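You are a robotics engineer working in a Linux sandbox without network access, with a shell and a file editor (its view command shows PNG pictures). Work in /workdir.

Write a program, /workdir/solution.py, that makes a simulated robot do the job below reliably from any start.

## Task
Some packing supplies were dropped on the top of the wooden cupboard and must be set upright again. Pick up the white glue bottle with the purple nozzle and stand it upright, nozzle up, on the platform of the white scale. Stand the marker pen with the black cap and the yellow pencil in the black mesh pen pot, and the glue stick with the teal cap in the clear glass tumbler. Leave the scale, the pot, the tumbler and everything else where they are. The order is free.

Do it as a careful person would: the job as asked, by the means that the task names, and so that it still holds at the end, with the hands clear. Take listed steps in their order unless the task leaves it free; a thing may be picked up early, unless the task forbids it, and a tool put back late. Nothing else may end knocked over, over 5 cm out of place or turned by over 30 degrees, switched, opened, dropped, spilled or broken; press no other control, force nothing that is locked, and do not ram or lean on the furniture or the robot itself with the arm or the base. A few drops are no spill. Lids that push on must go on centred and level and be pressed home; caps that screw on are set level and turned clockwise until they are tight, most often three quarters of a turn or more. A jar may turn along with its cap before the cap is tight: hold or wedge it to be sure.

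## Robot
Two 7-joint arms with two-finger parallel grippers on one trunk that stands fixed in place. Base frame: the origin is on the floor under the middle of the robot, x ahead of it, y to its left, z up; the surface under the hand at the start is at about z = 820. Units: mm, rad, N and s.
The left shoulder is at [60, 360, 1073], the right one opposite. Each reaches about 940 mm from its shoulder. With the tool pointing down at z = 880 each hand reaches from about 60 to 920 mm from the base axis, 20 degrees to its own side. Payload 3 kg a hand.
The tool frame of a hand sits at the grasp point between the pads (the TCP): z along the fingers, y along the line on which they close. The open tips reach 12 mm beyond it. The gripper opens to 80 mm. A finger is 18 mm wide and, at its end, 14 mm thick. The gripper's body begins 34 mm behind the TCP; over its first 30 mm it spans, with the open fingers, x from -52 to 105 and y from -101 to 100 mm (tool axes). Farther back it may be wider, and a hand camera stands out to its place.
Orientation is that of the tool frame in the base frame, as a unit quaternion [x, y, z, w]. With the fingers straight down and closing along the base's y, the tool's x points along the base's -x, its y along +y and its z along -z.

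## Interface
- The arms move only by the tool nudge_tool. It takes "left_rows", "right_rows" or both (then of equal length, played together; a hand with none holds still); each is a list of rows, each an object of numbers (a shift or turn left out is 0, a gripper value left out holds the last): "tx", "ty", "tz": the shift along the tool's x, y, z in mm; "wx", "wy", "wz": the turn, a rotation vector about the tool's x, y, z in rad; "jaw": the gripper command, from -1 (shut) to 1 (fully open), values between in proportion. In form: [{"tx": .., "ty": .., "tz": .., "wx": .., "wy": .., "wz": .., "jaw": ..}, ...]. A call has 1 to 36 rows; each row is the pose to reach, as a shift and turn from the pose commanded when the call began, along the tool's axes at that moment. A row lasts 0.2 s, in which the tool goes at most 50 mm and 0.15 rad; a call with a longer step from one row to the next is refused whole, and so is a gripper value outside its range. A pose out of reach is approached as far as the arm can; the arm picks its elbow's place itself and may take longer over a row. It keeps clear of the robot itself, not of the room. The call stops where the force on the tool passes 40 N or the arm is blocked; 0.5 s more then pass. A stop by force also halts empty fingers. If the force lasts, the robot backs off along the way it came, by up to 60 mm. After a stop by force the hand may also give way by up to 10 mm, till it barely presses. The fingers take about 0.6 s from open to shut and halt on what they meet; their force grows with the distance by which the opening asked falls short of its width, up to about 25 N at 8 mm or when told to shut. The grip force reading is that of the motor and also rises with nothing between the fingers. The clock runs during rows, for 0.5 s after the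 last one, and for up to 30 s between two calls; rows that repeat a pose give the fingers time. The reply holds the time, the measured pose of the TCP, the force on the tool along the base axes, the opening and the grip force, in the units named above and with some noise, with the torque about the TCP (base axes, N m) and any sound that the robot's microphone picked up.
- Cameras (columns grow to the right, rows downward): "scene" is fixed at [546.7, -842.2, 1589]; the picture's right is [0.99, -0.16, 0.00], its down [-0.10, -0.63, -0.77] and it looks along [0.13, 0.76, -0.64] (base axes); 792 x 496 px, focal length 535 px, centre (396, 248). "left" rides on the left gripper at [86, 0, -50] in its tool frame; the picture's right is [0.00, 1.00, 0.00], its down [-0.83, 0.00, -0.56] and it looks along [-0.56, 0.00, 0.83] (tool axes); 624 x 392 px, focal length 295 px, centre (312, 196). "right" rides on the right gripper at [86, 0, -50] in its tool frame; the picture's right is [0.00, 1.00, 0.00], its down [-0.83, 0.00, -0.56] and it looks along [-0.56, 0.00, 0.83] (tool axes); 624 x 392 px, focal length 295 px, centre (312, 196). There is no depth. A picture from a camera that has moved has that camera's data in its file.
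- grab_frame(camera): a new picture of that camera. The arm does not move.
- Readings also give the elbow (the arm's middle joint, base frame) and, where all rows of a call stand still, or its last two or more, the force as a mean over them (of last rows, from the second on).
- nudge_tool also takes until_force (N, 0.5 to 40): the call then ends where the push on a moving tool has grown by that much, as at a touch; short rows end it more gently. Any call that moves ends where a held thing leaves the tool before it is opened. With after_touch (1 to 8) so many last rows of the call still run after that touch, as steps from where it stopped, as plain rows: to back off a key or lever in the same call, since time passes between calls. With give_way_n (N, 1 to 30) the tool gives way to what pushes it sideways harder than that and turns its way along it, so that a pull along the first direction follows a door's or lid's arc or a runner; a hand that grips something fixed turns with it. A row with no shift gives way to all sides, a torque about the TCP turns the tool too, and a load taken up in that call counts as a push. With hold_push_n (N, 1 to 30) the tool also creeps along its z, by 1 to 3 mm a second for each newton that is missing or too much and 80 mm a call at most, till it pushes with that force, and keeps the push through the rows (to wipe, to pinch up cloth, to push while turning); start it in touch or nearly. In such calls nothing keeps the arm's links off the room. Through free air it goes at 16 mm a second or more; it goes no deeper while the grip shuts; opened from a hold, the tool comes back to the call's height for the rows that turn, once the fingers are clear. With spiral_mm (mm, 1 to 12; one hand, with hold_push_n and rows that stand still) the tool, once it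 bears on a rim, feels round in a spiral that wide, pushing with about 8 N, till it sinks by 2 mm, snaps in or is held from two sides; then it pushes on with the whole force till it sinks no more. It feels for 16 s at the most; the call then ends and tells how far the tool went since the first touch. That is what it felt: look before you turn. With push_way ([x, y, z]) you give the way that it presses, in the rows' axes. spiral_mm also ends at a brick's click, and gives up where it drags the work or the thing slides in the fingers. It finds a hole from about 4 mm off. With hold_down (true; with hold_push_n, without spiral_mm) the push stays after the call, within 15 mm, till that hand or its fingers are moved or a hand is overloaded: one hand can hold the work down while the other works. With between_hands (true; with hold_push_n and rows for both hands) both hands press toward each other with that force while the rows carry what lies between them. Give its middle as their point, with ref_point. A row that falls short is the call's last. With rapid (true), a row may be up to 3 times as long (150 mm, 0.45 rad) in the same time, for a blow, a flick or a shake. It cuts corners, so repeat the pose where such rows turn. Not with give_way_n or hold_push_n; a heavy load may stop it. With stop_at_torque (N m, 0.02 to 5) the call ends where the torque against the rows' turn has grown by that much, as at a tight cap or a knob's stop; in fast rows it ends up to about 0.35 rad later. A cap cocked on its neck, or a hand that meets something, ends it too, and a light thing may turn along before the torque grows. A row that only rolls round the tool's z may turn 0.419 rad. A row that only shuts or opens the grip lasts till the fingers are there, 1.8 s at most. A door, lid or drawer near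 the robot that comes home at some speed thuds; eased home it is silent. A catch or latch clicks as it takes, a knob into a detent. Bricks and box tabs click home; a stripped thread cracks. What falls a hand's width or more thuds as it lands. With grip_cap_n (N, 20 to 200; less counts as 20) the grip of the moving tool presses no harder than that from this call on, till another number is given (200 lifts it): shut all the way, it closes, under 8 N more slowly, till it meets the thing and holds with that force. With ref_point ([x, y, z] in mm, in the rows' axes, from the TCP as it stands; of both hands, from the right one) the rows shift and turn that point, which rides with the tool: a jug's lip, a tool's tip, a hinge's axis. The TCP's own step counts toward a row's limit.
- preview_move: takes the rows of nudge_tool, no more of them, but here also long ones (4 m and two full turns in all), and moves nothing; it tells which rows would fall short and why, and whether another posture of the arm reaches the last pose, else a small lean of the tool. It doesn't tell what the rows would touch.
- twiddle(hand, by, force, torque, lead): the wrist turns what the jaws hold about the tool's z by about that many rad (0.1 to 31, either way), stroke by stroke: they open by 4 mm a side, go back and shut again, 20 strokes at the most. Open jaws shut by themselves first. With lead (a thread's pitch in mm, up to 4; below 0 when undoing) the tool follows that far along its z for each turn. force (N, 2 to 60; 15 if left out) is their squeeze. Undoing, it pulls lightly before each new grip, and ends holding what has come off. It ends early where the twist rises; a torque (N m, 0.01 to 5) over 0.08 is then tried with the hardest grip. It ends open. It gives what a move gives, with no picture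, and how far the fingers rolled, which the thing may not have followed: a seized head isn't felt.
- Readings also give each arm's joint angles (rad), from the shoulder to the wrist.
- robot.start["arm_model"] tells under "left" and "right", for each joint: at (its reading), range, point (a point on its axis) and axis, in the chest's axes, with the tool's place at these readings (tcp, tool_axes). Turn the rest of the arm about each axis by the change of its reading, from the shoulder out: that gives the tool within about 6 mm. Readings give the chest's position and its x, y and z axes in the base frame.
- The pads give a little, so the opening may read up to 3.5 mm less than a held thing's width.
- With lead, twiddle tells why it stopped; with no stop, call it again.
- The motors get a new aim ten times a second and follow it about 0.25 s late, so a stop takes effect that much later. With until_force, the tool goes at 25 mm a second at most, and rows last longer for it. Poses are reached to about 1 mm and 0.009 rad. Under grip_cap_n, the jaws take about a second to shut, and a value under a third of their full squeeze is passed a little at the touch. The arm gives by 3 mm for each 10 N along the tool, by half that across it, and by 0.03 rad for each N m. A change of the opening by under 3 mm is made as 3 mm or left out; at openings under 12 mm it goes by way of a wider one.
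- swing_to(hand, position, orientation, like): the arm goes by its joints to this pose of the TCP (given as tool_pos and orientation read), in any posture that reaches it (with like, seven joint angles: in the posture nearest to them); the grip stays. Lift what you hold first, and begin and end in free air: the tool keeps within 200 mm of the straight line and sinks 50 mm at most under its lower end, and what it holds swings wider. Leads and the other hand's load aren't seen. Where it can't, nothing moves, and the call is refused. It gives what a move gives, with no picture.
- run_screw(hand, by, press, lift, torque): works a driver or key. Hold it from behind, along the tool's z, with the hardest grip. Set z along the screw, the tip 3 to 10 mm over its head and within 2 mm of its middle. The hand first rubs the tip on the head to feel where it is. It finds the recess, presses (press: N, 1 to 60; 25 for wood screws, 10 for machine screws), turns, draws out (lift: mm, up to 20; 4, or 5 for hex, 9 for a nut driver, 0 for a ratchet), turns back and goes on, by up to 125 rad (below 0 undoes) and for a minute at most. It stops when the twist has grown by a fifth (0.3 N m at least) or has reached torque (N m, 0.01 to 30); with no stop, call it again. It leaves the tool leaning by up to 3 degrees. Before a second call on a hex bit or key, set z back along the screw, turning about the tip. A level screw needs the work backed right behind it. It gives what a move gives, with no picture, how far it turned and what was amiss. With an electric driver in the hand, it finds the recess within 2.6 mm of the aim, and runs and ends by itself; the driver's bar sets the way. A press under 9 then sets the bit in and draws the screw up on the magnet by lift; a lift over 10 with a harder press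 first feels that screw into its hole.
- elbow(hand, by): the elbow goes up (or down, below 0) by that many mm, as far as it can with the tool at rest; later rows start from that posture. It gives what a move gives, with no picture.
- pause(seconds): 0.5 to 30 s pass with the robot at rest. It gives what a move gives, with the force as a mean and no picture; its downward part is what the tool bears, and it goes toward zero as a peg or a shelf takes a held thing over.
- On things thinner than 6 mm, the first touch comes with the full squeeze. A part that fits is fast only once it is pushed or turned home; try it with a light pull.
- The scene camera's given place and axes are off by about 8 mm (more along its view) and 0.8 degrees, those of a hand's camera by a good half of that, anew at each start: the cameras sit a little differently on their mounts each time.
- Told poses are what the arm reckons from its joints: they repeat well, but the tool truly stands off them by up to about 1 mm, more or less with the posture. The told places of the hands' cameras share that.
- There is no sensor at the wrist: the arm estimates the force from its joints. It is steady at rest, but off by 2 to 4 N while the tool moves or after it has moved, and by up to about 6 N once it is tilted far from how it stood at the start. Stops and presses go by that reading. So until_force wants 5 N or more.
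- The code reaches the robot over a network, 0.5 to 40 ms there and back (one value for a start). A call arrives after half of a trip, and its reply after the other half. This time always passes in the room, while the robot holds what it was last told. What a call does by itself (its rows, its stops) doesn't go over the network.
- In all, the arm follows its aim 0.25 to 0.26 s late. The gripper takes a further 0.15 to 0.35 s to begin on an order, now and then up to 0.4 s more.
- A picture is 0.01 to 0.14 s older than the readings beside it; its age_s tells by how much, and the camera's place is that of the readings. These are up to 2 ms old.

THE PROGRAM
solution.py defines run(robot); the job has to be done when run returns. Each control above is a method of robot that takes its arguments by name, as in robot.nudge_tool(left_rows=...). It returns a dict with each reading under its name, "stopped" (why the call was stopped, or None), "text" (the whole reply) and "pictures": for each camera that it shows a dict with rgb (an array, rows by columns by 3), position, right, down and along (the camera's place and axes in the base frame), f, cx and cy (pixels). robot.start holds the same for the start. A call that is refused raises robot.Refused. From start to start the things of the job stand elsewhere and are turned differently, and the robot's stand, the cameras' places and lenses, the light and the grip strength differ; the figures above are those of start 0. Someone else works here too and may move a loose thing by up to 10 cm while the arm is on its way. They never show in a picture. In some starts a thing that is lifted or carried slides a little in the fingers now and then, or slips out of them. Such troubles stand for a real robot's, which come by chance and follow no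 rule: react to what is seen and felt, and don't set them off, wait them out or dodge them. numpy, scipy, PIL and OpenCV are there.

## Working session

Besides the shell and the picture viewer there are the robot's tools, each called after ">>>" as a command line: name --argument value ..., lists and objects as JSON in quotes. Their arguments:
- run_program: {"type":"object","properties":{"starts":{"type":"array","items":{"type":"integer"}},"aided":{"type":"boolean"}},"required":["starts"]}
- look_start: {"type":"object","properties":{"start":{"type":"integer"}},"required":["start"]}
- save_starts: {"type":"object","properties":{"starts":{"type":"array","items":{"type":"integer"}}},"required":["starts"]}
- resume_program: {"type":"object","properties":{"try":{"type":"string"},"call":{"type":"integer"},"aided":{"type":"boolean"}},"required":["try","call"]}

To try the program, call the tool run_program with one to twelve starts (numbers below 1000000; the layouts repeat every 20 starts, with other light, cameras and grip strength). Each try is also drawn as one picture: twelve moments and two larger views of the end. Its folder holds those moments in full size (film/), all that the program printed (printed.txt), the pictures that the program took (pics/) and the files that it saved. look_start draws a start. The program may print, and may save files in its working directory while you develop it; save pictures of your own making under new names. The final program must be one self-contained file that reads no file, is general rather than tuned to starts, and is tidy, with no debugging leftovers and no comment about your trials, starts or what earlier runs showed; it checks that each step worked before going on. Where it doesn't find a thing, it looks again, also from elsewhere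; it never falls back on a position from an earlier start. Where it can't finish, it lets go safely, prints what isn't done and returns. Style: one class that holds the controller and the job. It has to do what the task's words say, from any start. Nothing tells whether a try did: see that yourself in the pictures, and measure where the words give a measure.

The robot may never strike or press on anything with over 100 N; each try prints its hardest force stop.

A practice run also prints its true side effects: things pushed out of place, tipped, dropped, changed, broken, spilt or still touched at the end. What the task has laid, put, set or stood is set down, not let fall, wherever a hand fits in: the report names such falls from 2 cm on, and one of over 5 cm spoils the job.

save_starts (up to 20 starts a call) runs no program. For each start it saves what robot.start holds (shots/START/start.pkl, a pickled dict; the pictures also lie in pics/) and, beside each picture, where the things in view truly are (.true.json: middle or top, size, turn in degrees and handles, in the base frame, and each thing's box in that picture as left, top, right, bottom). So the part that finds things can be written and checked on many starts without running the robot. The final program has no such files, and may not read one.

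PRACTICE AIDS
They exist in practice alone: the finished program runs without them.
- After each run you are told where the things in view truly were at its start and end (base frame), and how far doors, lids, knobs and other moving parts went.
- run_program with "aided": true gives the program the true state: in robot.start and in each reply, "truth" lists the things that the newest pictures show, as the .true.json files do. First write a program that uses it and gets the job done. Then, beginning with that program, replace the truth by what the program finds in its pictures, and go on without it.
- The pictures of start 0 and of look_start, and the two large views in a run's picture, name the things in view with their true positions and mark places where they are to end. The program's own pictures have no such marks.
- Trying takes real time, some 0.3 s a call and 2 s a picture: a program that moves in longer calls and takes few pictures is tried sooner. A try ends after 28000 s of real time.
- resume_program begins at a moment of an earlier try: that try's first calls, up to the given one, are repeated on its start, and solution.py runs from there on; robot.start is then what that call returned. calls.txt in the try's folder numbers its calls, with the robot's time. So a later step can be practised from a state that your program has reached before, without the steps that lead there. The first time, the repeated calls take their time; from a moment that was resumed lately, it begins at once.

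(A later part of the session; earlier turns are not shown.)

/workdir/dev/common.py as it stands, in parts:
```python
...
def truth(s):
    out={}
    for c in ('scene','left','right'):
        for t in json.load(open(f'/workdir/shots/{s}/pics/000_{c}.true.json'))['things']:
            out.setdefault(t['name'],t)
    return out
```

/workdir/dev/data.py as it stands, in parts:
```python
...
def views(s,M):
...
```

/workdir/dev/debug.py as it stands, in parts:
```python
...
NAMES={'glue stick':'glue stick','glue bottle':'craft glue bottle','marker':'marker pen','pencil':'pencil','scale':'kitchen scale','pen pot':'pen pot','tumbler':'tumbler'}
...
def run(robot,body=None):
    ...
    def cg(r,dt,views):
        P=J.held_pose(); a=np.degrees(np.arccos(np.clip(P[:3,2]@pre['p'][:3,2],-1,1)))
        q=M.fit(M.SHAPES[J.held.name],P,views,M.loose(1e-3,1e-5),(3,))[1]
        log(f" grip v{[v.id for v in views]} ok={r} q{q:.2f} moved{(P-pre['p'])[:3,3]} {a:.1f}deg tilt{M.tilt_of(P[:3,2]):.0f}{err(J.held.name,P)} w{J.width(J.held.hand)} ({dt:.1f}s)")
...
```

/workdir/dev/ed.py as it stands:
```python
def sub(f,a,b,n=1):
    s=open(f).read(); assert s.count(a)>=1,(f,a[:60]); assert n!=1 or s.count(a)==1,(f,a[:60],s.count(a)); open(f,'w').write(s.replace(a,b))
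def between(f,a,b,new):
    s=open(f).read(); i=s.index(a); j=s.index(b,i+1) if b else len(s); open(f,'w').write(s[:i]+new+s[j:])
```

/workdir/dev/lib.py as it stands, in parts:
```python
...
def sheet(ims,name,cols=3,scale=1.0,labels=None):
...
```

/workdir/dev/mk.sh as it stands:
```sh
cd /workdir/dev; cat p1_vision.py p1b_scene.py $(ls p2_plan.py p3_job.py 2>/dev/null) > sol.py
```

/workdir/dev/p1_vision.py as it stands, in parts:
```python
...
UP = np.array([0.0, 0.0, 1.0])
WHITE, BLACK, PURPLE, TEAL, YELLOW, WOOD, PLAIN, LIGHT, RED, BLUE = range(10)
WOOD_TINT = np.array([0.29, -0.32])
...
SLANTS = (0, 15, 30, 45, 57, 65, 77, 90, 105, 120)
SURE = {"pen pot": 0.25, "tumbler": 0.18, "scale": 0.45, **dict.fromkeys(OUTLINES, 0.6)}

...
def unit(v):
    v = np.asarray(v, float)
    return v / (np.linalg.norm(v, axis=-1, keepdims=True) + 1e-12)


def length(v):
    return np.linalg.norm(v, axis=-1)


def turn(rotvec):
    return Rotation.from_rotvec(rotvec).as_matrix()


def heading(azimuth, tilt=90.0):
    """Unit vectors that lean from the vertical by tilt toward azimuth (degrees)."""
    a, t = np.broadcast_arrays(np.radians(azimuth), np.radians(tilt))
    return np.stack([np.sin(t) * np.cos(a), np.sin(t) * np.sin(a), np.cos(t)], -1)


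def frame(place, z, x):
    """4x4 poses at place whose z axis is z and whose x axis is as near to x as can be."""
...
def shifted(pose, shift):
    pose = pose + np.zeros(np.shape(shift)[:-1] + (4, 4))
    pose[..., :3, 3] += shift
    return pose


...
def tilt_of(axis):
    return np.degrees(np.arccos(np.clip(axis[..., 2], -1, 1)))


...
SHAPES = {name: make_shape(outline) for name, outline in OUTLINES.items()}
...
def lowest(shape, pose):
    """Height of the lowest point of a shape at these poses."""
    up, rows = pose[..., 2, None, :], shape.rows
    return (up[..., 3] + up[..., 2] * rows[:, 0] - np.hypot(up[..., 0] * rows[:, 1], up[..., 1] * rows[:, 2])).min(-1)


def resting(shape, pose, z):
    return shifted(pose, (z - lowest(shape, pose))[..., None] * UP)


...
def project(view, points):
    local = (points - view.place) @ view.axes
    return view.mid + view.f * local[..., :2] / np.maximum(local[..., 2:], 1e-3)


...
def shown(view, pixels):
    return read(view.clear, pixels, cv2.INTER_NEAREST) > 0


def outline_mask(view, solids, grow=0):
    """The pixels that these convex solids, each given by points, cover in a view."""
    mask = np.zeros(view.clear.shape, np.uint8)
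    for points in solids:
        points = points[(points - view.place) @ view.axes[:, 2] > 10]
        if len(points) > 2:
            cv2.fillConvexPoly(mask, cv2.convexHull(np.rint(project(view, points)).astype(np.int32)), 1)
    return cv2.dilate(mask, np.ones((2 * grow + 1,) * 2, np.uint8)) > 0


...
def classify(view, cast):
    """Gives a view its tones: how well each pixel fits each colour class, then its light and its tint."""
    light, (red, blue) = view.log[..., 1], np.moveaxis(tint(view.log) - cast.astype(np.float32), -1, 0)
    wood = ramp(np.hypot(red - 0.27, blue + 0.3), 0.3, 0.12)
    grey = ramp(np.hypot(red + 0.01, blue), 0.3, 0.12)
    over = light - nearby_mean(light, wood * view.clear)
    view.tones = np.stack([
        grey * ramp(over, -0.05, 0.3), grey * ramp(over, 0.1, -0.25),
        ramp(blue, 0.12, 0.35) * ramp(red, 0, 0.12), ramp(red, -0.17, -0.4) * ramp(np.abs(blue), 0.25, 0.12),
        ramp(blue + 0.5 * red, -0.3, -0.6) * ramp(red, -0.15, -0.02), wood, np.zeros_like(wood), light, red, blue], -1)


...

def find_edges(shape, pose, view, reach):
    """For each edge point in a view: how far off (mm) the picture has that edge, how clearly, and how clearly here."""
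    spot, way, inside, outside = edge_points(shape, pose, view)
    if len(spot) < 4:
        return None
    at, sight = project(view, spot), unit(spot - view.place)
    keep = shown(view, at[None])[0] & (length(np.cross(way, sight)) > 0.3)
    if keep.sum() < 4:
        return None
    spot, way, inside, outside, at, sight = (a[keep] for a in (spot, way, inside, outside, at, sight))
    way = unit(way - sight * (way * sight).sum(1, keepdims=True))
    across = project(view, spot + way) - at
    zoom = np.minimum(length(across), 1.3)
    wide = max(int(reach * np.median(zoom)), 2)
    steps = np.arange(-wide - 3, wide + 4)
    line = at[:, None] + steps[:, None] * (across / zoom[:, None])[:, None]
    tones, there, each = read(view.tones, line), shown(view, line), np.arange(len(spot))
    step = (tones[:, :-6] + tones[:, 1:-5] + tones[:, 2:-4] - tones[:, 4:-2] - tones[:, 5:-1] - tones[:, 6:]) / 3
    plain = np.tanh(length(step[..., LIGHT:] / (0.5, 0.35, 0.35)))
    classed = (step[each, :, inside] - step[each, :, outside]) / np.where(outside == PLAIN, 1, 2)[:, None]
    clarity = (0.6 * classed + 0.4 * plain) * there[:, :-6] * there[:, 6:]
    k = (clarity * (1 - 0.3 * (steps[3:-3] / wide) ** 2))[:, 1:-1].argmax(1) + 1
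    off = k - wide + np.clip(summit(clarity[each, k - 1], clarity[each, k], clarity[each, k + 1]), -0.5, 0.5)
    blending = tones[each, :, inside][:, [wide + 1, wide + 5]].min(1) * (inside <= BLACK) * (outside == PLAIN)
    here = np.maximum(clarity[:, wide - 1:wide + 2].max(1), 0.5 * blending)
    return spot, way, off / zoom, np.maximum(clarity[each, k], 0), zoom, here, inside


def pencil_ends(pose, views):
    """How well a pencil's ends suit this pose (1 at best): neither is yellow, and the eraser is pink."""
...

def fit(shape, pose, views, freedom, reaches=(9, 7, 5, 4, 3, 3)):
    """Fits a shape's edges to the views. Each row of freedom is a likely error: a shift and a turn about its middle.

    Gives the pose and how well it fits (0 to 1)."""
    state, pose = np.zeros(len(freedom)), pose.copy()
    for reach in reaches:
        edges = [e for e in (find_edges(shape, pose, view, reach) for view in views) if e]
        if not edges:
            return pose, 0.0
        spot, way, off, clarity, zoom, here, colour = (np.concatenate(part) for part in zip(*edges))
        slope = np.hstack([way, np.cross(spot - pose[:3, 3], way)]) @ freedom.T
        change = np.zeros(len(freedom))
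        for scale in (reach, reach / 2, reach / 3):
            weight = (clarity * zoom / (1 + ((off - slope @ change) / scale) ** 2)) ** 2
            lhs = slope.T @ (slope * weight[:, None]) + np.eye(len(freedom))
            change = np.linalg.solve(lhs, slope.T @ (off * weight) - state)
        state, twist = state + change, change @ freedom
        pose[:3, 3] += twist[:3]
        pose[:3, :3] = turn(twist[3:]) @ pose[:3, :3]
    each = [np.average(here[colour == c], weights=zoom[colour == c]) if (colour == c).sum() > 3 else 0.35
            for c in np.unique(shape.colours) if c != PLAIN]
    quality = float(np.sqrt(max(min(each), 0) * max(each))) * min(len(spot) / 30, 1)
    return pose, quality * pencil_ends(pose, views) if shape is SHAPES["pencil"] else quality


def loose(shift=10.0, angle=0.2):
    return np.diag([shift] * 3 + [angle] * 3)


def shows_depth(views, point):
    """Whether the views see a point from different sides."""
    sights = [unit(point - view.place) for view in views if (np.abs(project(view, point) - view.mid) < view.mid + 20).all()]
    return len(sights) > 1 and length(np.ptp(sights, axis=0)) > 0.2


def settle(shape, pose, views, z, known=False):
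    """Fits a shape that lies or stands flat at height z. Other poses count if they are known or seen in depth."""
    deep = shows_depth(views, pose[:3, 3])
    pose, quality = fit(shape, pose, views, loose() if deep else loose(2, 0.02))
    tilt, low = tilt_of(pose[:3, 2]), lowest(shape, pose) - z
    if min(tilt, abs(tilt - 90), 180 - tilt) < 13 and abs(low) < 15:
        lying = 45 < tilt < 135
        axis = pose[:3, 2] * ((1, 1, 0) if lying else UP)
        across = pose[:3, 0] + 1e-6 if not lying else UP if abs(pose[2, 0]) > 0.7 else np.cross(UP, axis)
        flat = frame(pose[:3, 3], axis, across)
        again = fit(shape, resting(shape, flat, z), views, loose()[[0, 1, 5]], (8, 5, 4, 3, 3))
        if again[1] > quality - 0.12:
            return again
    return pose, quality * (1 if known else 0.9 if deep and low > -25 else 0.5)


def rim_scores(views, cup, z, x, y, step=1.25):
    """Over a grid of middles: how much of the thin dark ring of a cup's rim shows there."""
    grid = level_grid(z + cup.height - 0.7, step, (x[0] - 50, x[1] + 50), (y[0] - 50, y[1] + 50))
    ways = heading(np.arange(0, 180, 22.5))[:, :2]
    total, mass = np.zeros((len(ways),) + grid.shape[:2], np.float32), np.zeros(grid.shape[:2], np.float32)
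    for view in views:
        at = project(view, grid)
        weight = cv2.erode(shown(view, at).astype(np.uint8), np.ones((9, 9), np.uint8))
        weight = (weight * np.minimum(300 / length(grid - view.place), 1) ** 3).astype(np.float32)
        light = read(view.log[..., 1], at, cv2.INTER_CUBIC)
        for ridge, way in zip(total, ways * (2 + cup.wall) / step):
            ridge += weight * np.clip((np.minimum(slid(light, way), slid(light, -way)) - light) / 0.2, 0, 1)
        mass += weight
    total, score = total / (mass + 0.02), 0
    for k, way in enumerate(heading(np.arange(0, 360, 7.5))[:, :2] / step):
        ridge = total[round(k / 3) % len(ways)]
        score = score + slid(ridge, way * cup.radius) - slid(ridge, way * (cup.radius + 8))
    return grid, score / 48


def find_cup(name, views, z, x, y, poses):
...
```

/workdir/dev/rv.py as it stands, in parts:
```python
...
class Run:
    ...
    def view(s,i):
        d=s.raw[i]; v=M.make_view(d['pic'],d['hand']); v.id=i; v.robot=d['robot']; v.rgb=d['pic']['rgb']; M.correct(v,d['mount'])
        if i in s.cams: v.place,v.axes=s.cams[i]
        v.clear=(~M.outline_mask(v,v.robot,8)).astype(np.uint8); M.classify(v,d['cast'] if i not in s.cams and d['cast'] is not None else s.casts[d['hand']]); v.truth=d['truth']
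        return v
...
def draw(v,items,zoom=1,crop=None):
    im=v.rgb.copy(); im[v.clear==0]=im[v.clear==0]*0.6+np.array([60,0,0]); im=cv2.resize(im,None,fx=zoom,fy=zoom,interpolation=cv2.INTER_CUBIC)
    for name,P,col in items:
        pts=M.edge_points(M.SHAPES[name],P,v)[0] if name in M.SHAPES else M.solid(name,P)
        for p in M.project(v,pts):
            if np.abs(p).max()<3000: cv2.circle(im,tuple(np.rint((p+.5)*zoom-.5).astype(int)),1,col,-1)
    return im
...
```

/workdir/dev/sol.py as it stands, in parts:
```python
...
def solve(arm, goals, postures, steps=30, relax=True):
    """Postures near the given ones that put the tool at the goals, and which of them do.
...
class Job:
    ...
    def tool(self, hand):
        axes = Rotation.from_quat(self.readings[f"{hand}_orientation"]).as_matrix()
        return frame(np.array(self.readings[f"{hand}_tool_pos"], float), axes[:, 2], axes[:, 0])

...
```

View /workdir/view/a.png

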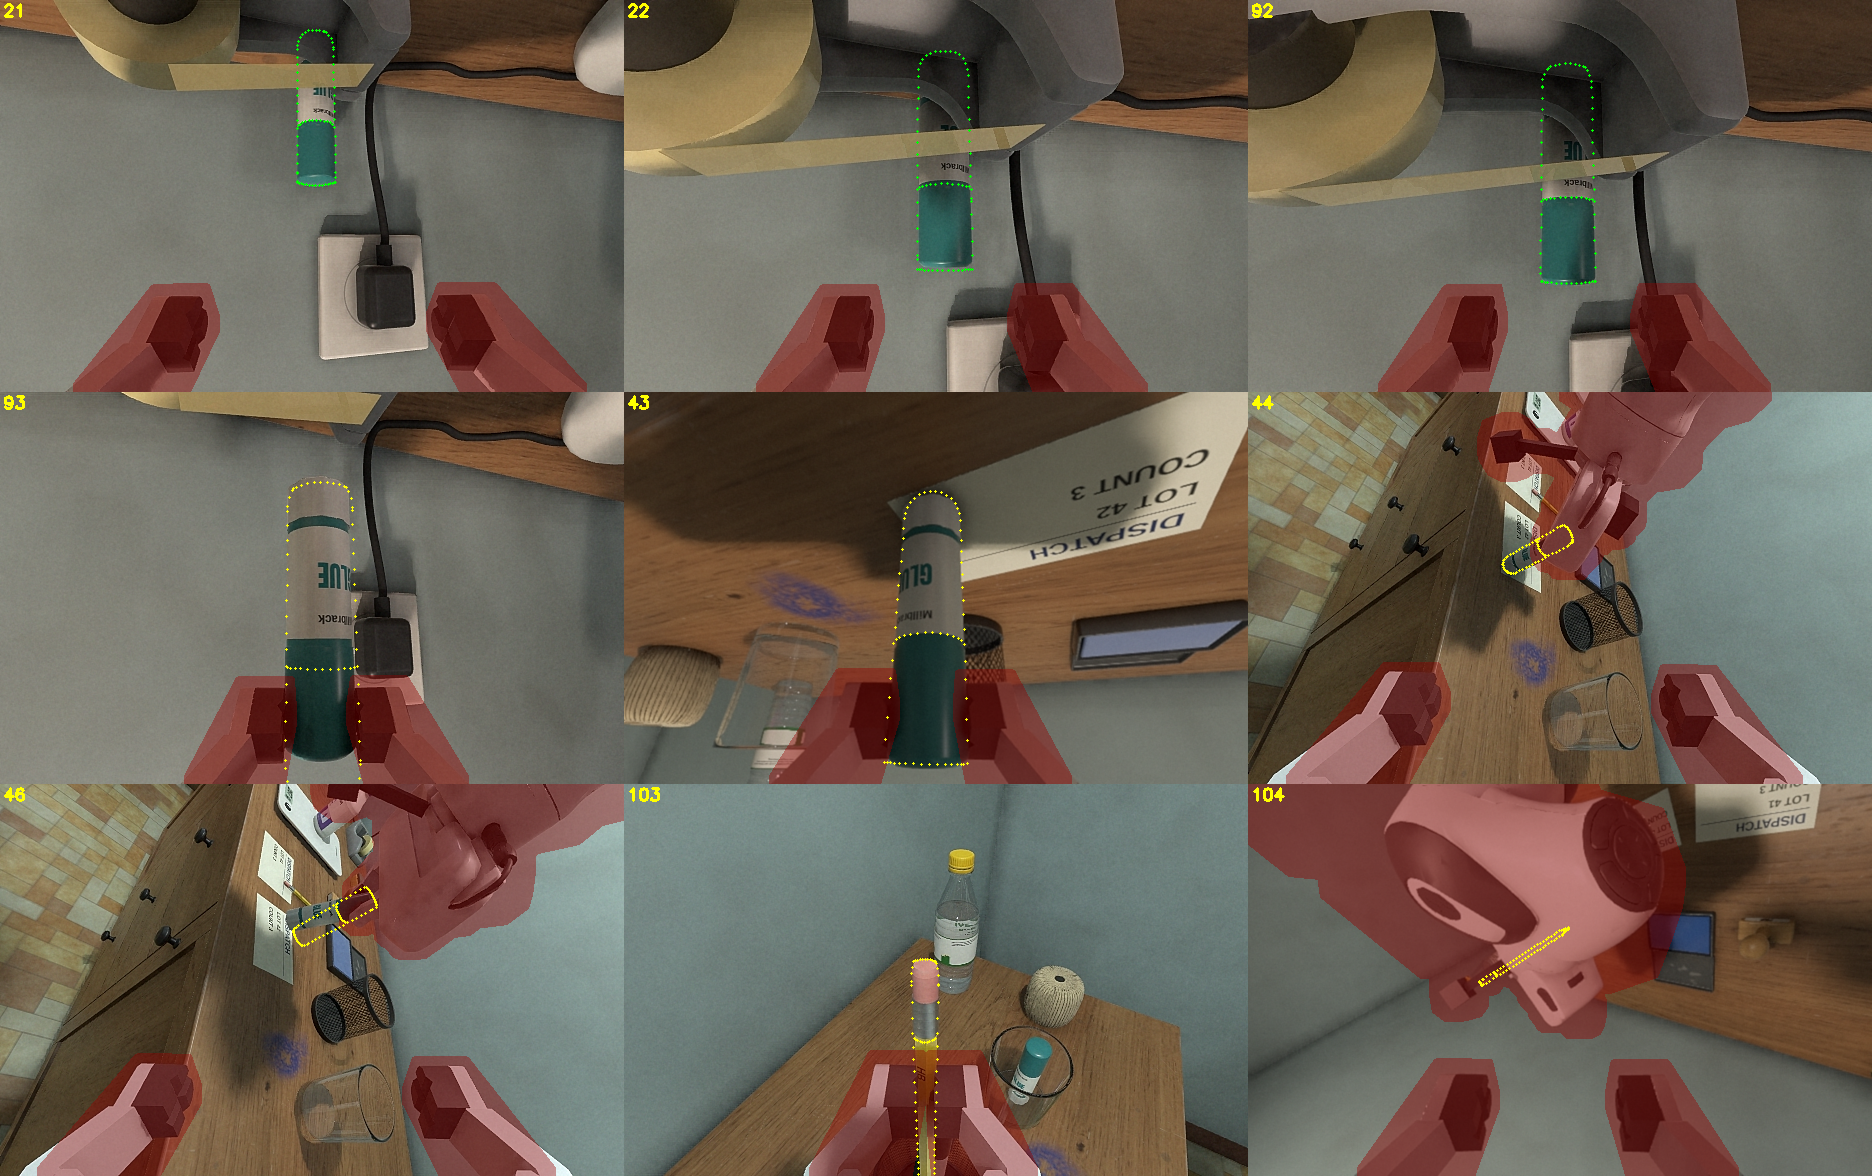

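```bash
cd /workdir/dev && python - <<'EOF'
from ed import *
f='p1_vision.py'
sub(f,'WOOD, PLAIN, LIGHT, RED, BLUE = range(10)','WOOD, PLAIN, GREY, LIGHT, RED, BLUE = range(11)')
sub(f,'''wood, np.zeros_like(wood), light, red, blue], -1)''','''wood, np.zeros_like(wood), grey,
        light, red, blue], -1)''')
sub(f,'''def outline_mask(''','''def share_shown(view, points):
    return shown(view, project(view, points[None])).mean()


def outline_mask(''')
sub(f,'def find_edges(shape, pose, view, reach):','def find_edges(shape, pose, view, reach, known):')
sub(f,'''    classed = (step[each, :, inside] - step[each, :, outside]) / np.where(outside == PLAIN, 1, 2)[:, None]
''','''    classed = (step[each, :, inside] - step[each, :, outside]) / np.where(outside == PLAIN, 1, 2)[:, None]
    if known:
        neutral, beside = (inside <= BLACK)[:, None], (outside <= BLACK)[:, None]
        in_shade = np.where(neutral & beside, np.tanh(step[..., LIGHT] * (outside - inside)[:, None] / 0.6),
                            0.8 * step[..., GREY] * (1.0 * neutral - beside))
        classed = np.where(neutral | beside, np.maximum(classed, in_shade), classed)
''')
between(f,'def fit(shape','def loose(','''def fit(shape, pose, views, freedom, known=False, reaches=(9, 7, 5, 4, 3, 3)):
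    """Fits a shape's edges to the views. Each row of freedom is a likely error: a shift and a turn about its middle.

    Gives the pose and how well it fits (0 to 1). Of a thing known to be about there, less is asked."""
    state, pose = np.zeros(len(freedom)), pose.copy()
    for reach in reaches:
        edges = [e for e in (find_edges(shape, pose, view, reach, known) for view in views) if e]
        if not edges:
            return pose, 0.0
        spot, way, off, clarity, zoom, here, colour = (np.concatenate(part) for part in zip(*edges))
        source = np.repeat(np.arange(len(edges)), [len(e[0]) for e in edges])
        slope = np.hstack([way, np.cross(spot - pose[:3, 3], way)]) @ freedom.T
        change = np.zeros(len(freedom))
        for scale in (reach, reach / 2, reach / 3):
            weight = (clarity * zoom / (1 + ((off - slope @ change) / scale) ** 2)) ** 2
            weight /= np.maximum(np.bincount(source, weight) / VIEW_WEIGHT, 1)[source]
            lhs = slope.T @ (slope * weight[:, None]) + np.eye(len(freedom))
            change = np.linalg.solve(lhs, slope.T @ (off * weight) - state)
        state, twist = state + change, change @ freedom
        pose[:3, 3] += twist[:3]
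        pose[:3, :3] = turn(twist[3:]) @ pose[:3, :3]
    each = [np.average(here[colour == c], weights=zoom[colour == c]) if (colour == c).sum() > 3 else 0.6 if known else 0.35
            for c in np.unique(shape.colours) if c != PLAIN]
    quality = float(np.sqrt(max(min(each), 0) * max(each))) * min(len(spot) / 30, 1)
    return pose, quality * pencil_ends(pose, views) if shape is SHAPES["pencil"] else quality


''')
between(f,'def settle(','def rim_scores(','''def settle(shape, pose, views, z, known=False):
    """Fits a shape that lies or stands flat at height z. Other poses count if they are known or seen in depth."""
    deep = shows_depth(views, pose[:3, 3])
    pose, quality = fit(shape, pose, views, loose() if deep else loose(2, 0.02), known)
    tilt, low = tilt_of(pose[:3, 2]), lowest(shape, pose) - z
    if min(tilt, abs(tilt - 90), 180 - tilt) < 13 and abs(low) < 15:
        lying = 45 < tilt < 135
        axis = pose[:3, 2] * ((1, 1, 0) if lying else UP)
        across = pose[:3, 0] + 1e-6 if not lying else UP if abs(pose[2, 0]) > 0.7 else np.cross(UP, axis)
        flat, freedom = frame(pose[:3, 3], axis, across), loose(2, 0.1) if known and not deep else loose()
        again = fit(shape, resting(shape, flat, z), views, freedom[[0, 1, 5]], known, (8, 5, 4, 3, 3))
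        if again[1] > quality - 0.12:
            return again
    return pose, quality * (1 if known else 0.9 if deep and low > -25 else 0.5)


def fit_held(shape, pose, tool, views):
    """Fits a thing that may have slid or swung between the pads. A thin thing's swing shows only from the side."""
    (x, y, z), axis, arm = tool[:3, :3].T, pose[:3, 2], pose[:3, 3] - tool[:3, 3]
    spine = pose[:3, 3] + np.outer(np.linspace(-1, 1, 11) * shape.half, axis)
    swings = not shape.round or max(share_shown(view, spine) * abs(unit(pose[:3, 3] - view.place) @ y) for view in views) > 0.25
    shifts = (6 * axis, (4 if swings else 1.5) * np.cross(y, axis), y)
    turns = (0.02 * x, (0.15 if swings else 0.01) * y, 0.02 * z, 0.1 * axis)
    freedom = np.array([np.r_[way, 0, 0, 0] for way in shifts] + [np.r_[np.cross(way, arm), way] for way in turns])
    fits = []
    for angle in (0, 12, -12, 25, -25, 40, -40) if swings else (0,):
        swung = tool @ frame(np.zeros(3), heading(0, angle), (1, 0, 0)) @ np.linalg.inv(tool) @ pose
        for slide in (0, -9, 9, -18):
            there, quality = fit(shape, shifted(swung, slide * swung[:3, 2]), views, freedom, True)
            fits.append((there, quality - 0.002 * length(there[:3, 3] - pose[:3, 3]) - 0.2 * length(there[:3, 2] - axis)))
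        if max(quality for _, quality in fits) > 0.75:
            break
    return max(fits, key=lambda fitted: fitted[1])


''')
sub(f,'''SURE = {''','''VIEW_WEIGHT = 10.0
SURE = {''')
sub('debug.py',"M.loose(1e-3,1e-5),(3,))","M.loose(1e-3,1e-5),True,(3,))")
EOF
sh mk.sh; cat > t11.py <<'EOF'
"""replay the in-hand fits"""
from rv import *
import time
E=[]
for run in sys.argv[1:]:
  R=Run(run)
  for r in R.recs:
    if r[0]!='grip': continue
    d=r[2]; h=d['held']; V=[R.view(i) for i in d['ids']]; t=V[-1].truth.get(NAMES[h.name]); P0=d['tool']@np.linalg.inv(h.grasp.pose)
    P,q=M.fit_held(M.SHAPES[h.name],P0,d['tool'],V); e0=P0[:3,3]-t['centre']; e=P[:3,3]-t['centre']; a=np.degrees(np.arccos(min(1,P[:3,2]@P0[:3,2])))
    E.append((np.linalg.norm(e0),np.linalg.norm(e),q))
    if E[-1][1]>4 or q<.5 or a>4: print(run[4:],r[1],h.name[-6:],d['ids'],f'e0 {e0} -> {e} q{q:.2f} {a:.0f}deg')
E=np.array(E); print(len(E),np.median(E,0))
EOF
python t11.py 010_start1 010_start8 010_start10 010_start16 009_start1 009_start16
```

```text
start1 251 pencil [72] e0 [-1.9 -0.1  1.4] -> [-8.1 -0.4  1.5] q0.88 0deg
start8 176 bottle [54] e0 [-0.   0.6  1.5] -> [-1.5  0.1  2.8] q0.66 5deg
start8 224 bottle [67, 68] e0 [ 0.4 -2.9  1.6] -> [ 0.6 -2.9  3. ] q0.70 1deg
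start8 318 pencil [87] e0 [1.4 0.2 0.9] -> [4.3 0.1 0.6] q0.94 0deg
start8 412 bottle [115, 116] e0 [-0.6 -2.1 -2.4] -> [-0.9 -2.5 -0.5] q0.71 5deg
start10 56 bottle [19] e0 [0.2 1.  3.9] -> [-0.1  2.5  4.1] q0.46 1deg
start10 64 bottle [20, 21] e0 [ 1.   4.5 27.5] -> [-0.8 -1.9  0.2] q0.47 33deg
start10 88 bottle [26] e0 [-0.3 15.7 39.8] -> [ 0.3 -2.1  0.9] q0.48 52deg
start10 112 bottle [31] e0 [ 0.3 -1.3  0.8] -> [0.2 1.3 1.1] q0.44 2deg
start10 124 bottle [34, 35] e0 [-0.1  0.7  0.7] -> [-1.   0.5  0.3] q0.50 1deg
start10 164  stick [45, 46] e0 [ 9.3 -0.5 -2.7] -> [-0.5  1.2 -1.7] q0.70 18deg
start10 170  stick [47, 48] e0 [ 9.  -0.3 -2.6] -> [ 9.7 -2.1 -3.2] q0.76 1deg
start10 190  stick [53] e0 [1.7 0.5 0.8] -> [-0.1  0.8  1.1] q0.49 0deg
start10 326 pencil [91] e0 [ 0.8 -0.3  1.9] -> [-2.5 -0.1  1. ] q0.36 0deg
start10 331 pencil [92, 93] e0 [ 0.4 20.9 22.4] -> [ 0.5 19.7 22.6] q0.41 0deg
start16 100 bottle [32] e0 [ 0.4 -2.1  2.3] -> [ 0.8 -5.7  1.8] q0.57 7deg
start16 172 bottle [49] e0 [ 0.3  2.7 -0.5] -> [0.2 0.7 4.9] q0.56 5deg
start16 211 marker [60] e0 [-2.1 -1.9  1. ] -> [-1.8 -2.8  0.8] q0.34 0deg
start16 280 pencil [77] e0 [-0.5  0.7  2. ] -> [-4.9 -0.2  2.5] q0.23 0deg
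start16 292 pencil [80, 81] e0 [ 0.2 -3.2  0.9] -> [ 0.6 -1.1  5.7] q0.35 0deg
start16 344  stick [93] e0 [-6.  -2.2  6.9] -> [-6.8 -0.3 -2.3] q0.64 2deg
start1 87  stick [28] e0 [-0.8 -3.9 -0.1] -> [-1.2 -4.  -2.1] q0.71 0deg
start1 169 marker [50, 51] e0 [ 0.2 -1.3  4.9] -> [11.5 -1.8  2.8] q0.31 1deg
start1 175 marker [52, 53] e0 [ 2.2 -1.8 -0.8] -> [ 4.1 -1.5 -1.3] q0.69 0deg
start1 333 pencil [91] e0 [ 0.8 -0.2  1.1] -> [-8.2 -0.8  1.1] q0.84 0deg
start16 144 marker [39] e0 [-1.2 -1.   0.9] -> [-2.1 -3.3  1.5] q0.55 0deg
start16 205 marker [51] e0 [-1.8 -0.9  0.5] -> [-2.4 -3.1  0.9] q0.64 0deg
start16 312 pencil [77] e0 [0.  0.2 0.7] -> [-9.  -0.1  0.6] q0.81 0deg
121 [2.3 2.4 0.7]
```

```bash
cd /workdir/dev && cat > t12.py <<'EOF'
"""overlay in-hand fits: t12.py RUN:n ..."""
from rv import *
ims=[];L=[]
for a in sys.argv[1:]:
    run,n=a.split(':'); R=Run(run); d=[r for r in R.recs if r[0]=='grip' and r[1]==int(n)][0][2]; h=d['held']; V=[R.view(i) for i in d['ids']]
    P0=d['tool']@np.linalg.inv(h.grasp.pose); P,q=M.fit_held(M.SHAPES[h.name],P0,d['tool'],V)
    for v in V: ims.append(draw(v,[(h.name,P,(0,255,0))])); L.append(f'{n} {v.id} {q:.2f}')
sheet(ims,'a',3,1.0,L)
EOF
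python t12.py 010_start1:251 010_start10:170 010_start10:112 010_start16:100 009_start1:169 010_start16:211 010_start8:176
```

```text
(no output)
```

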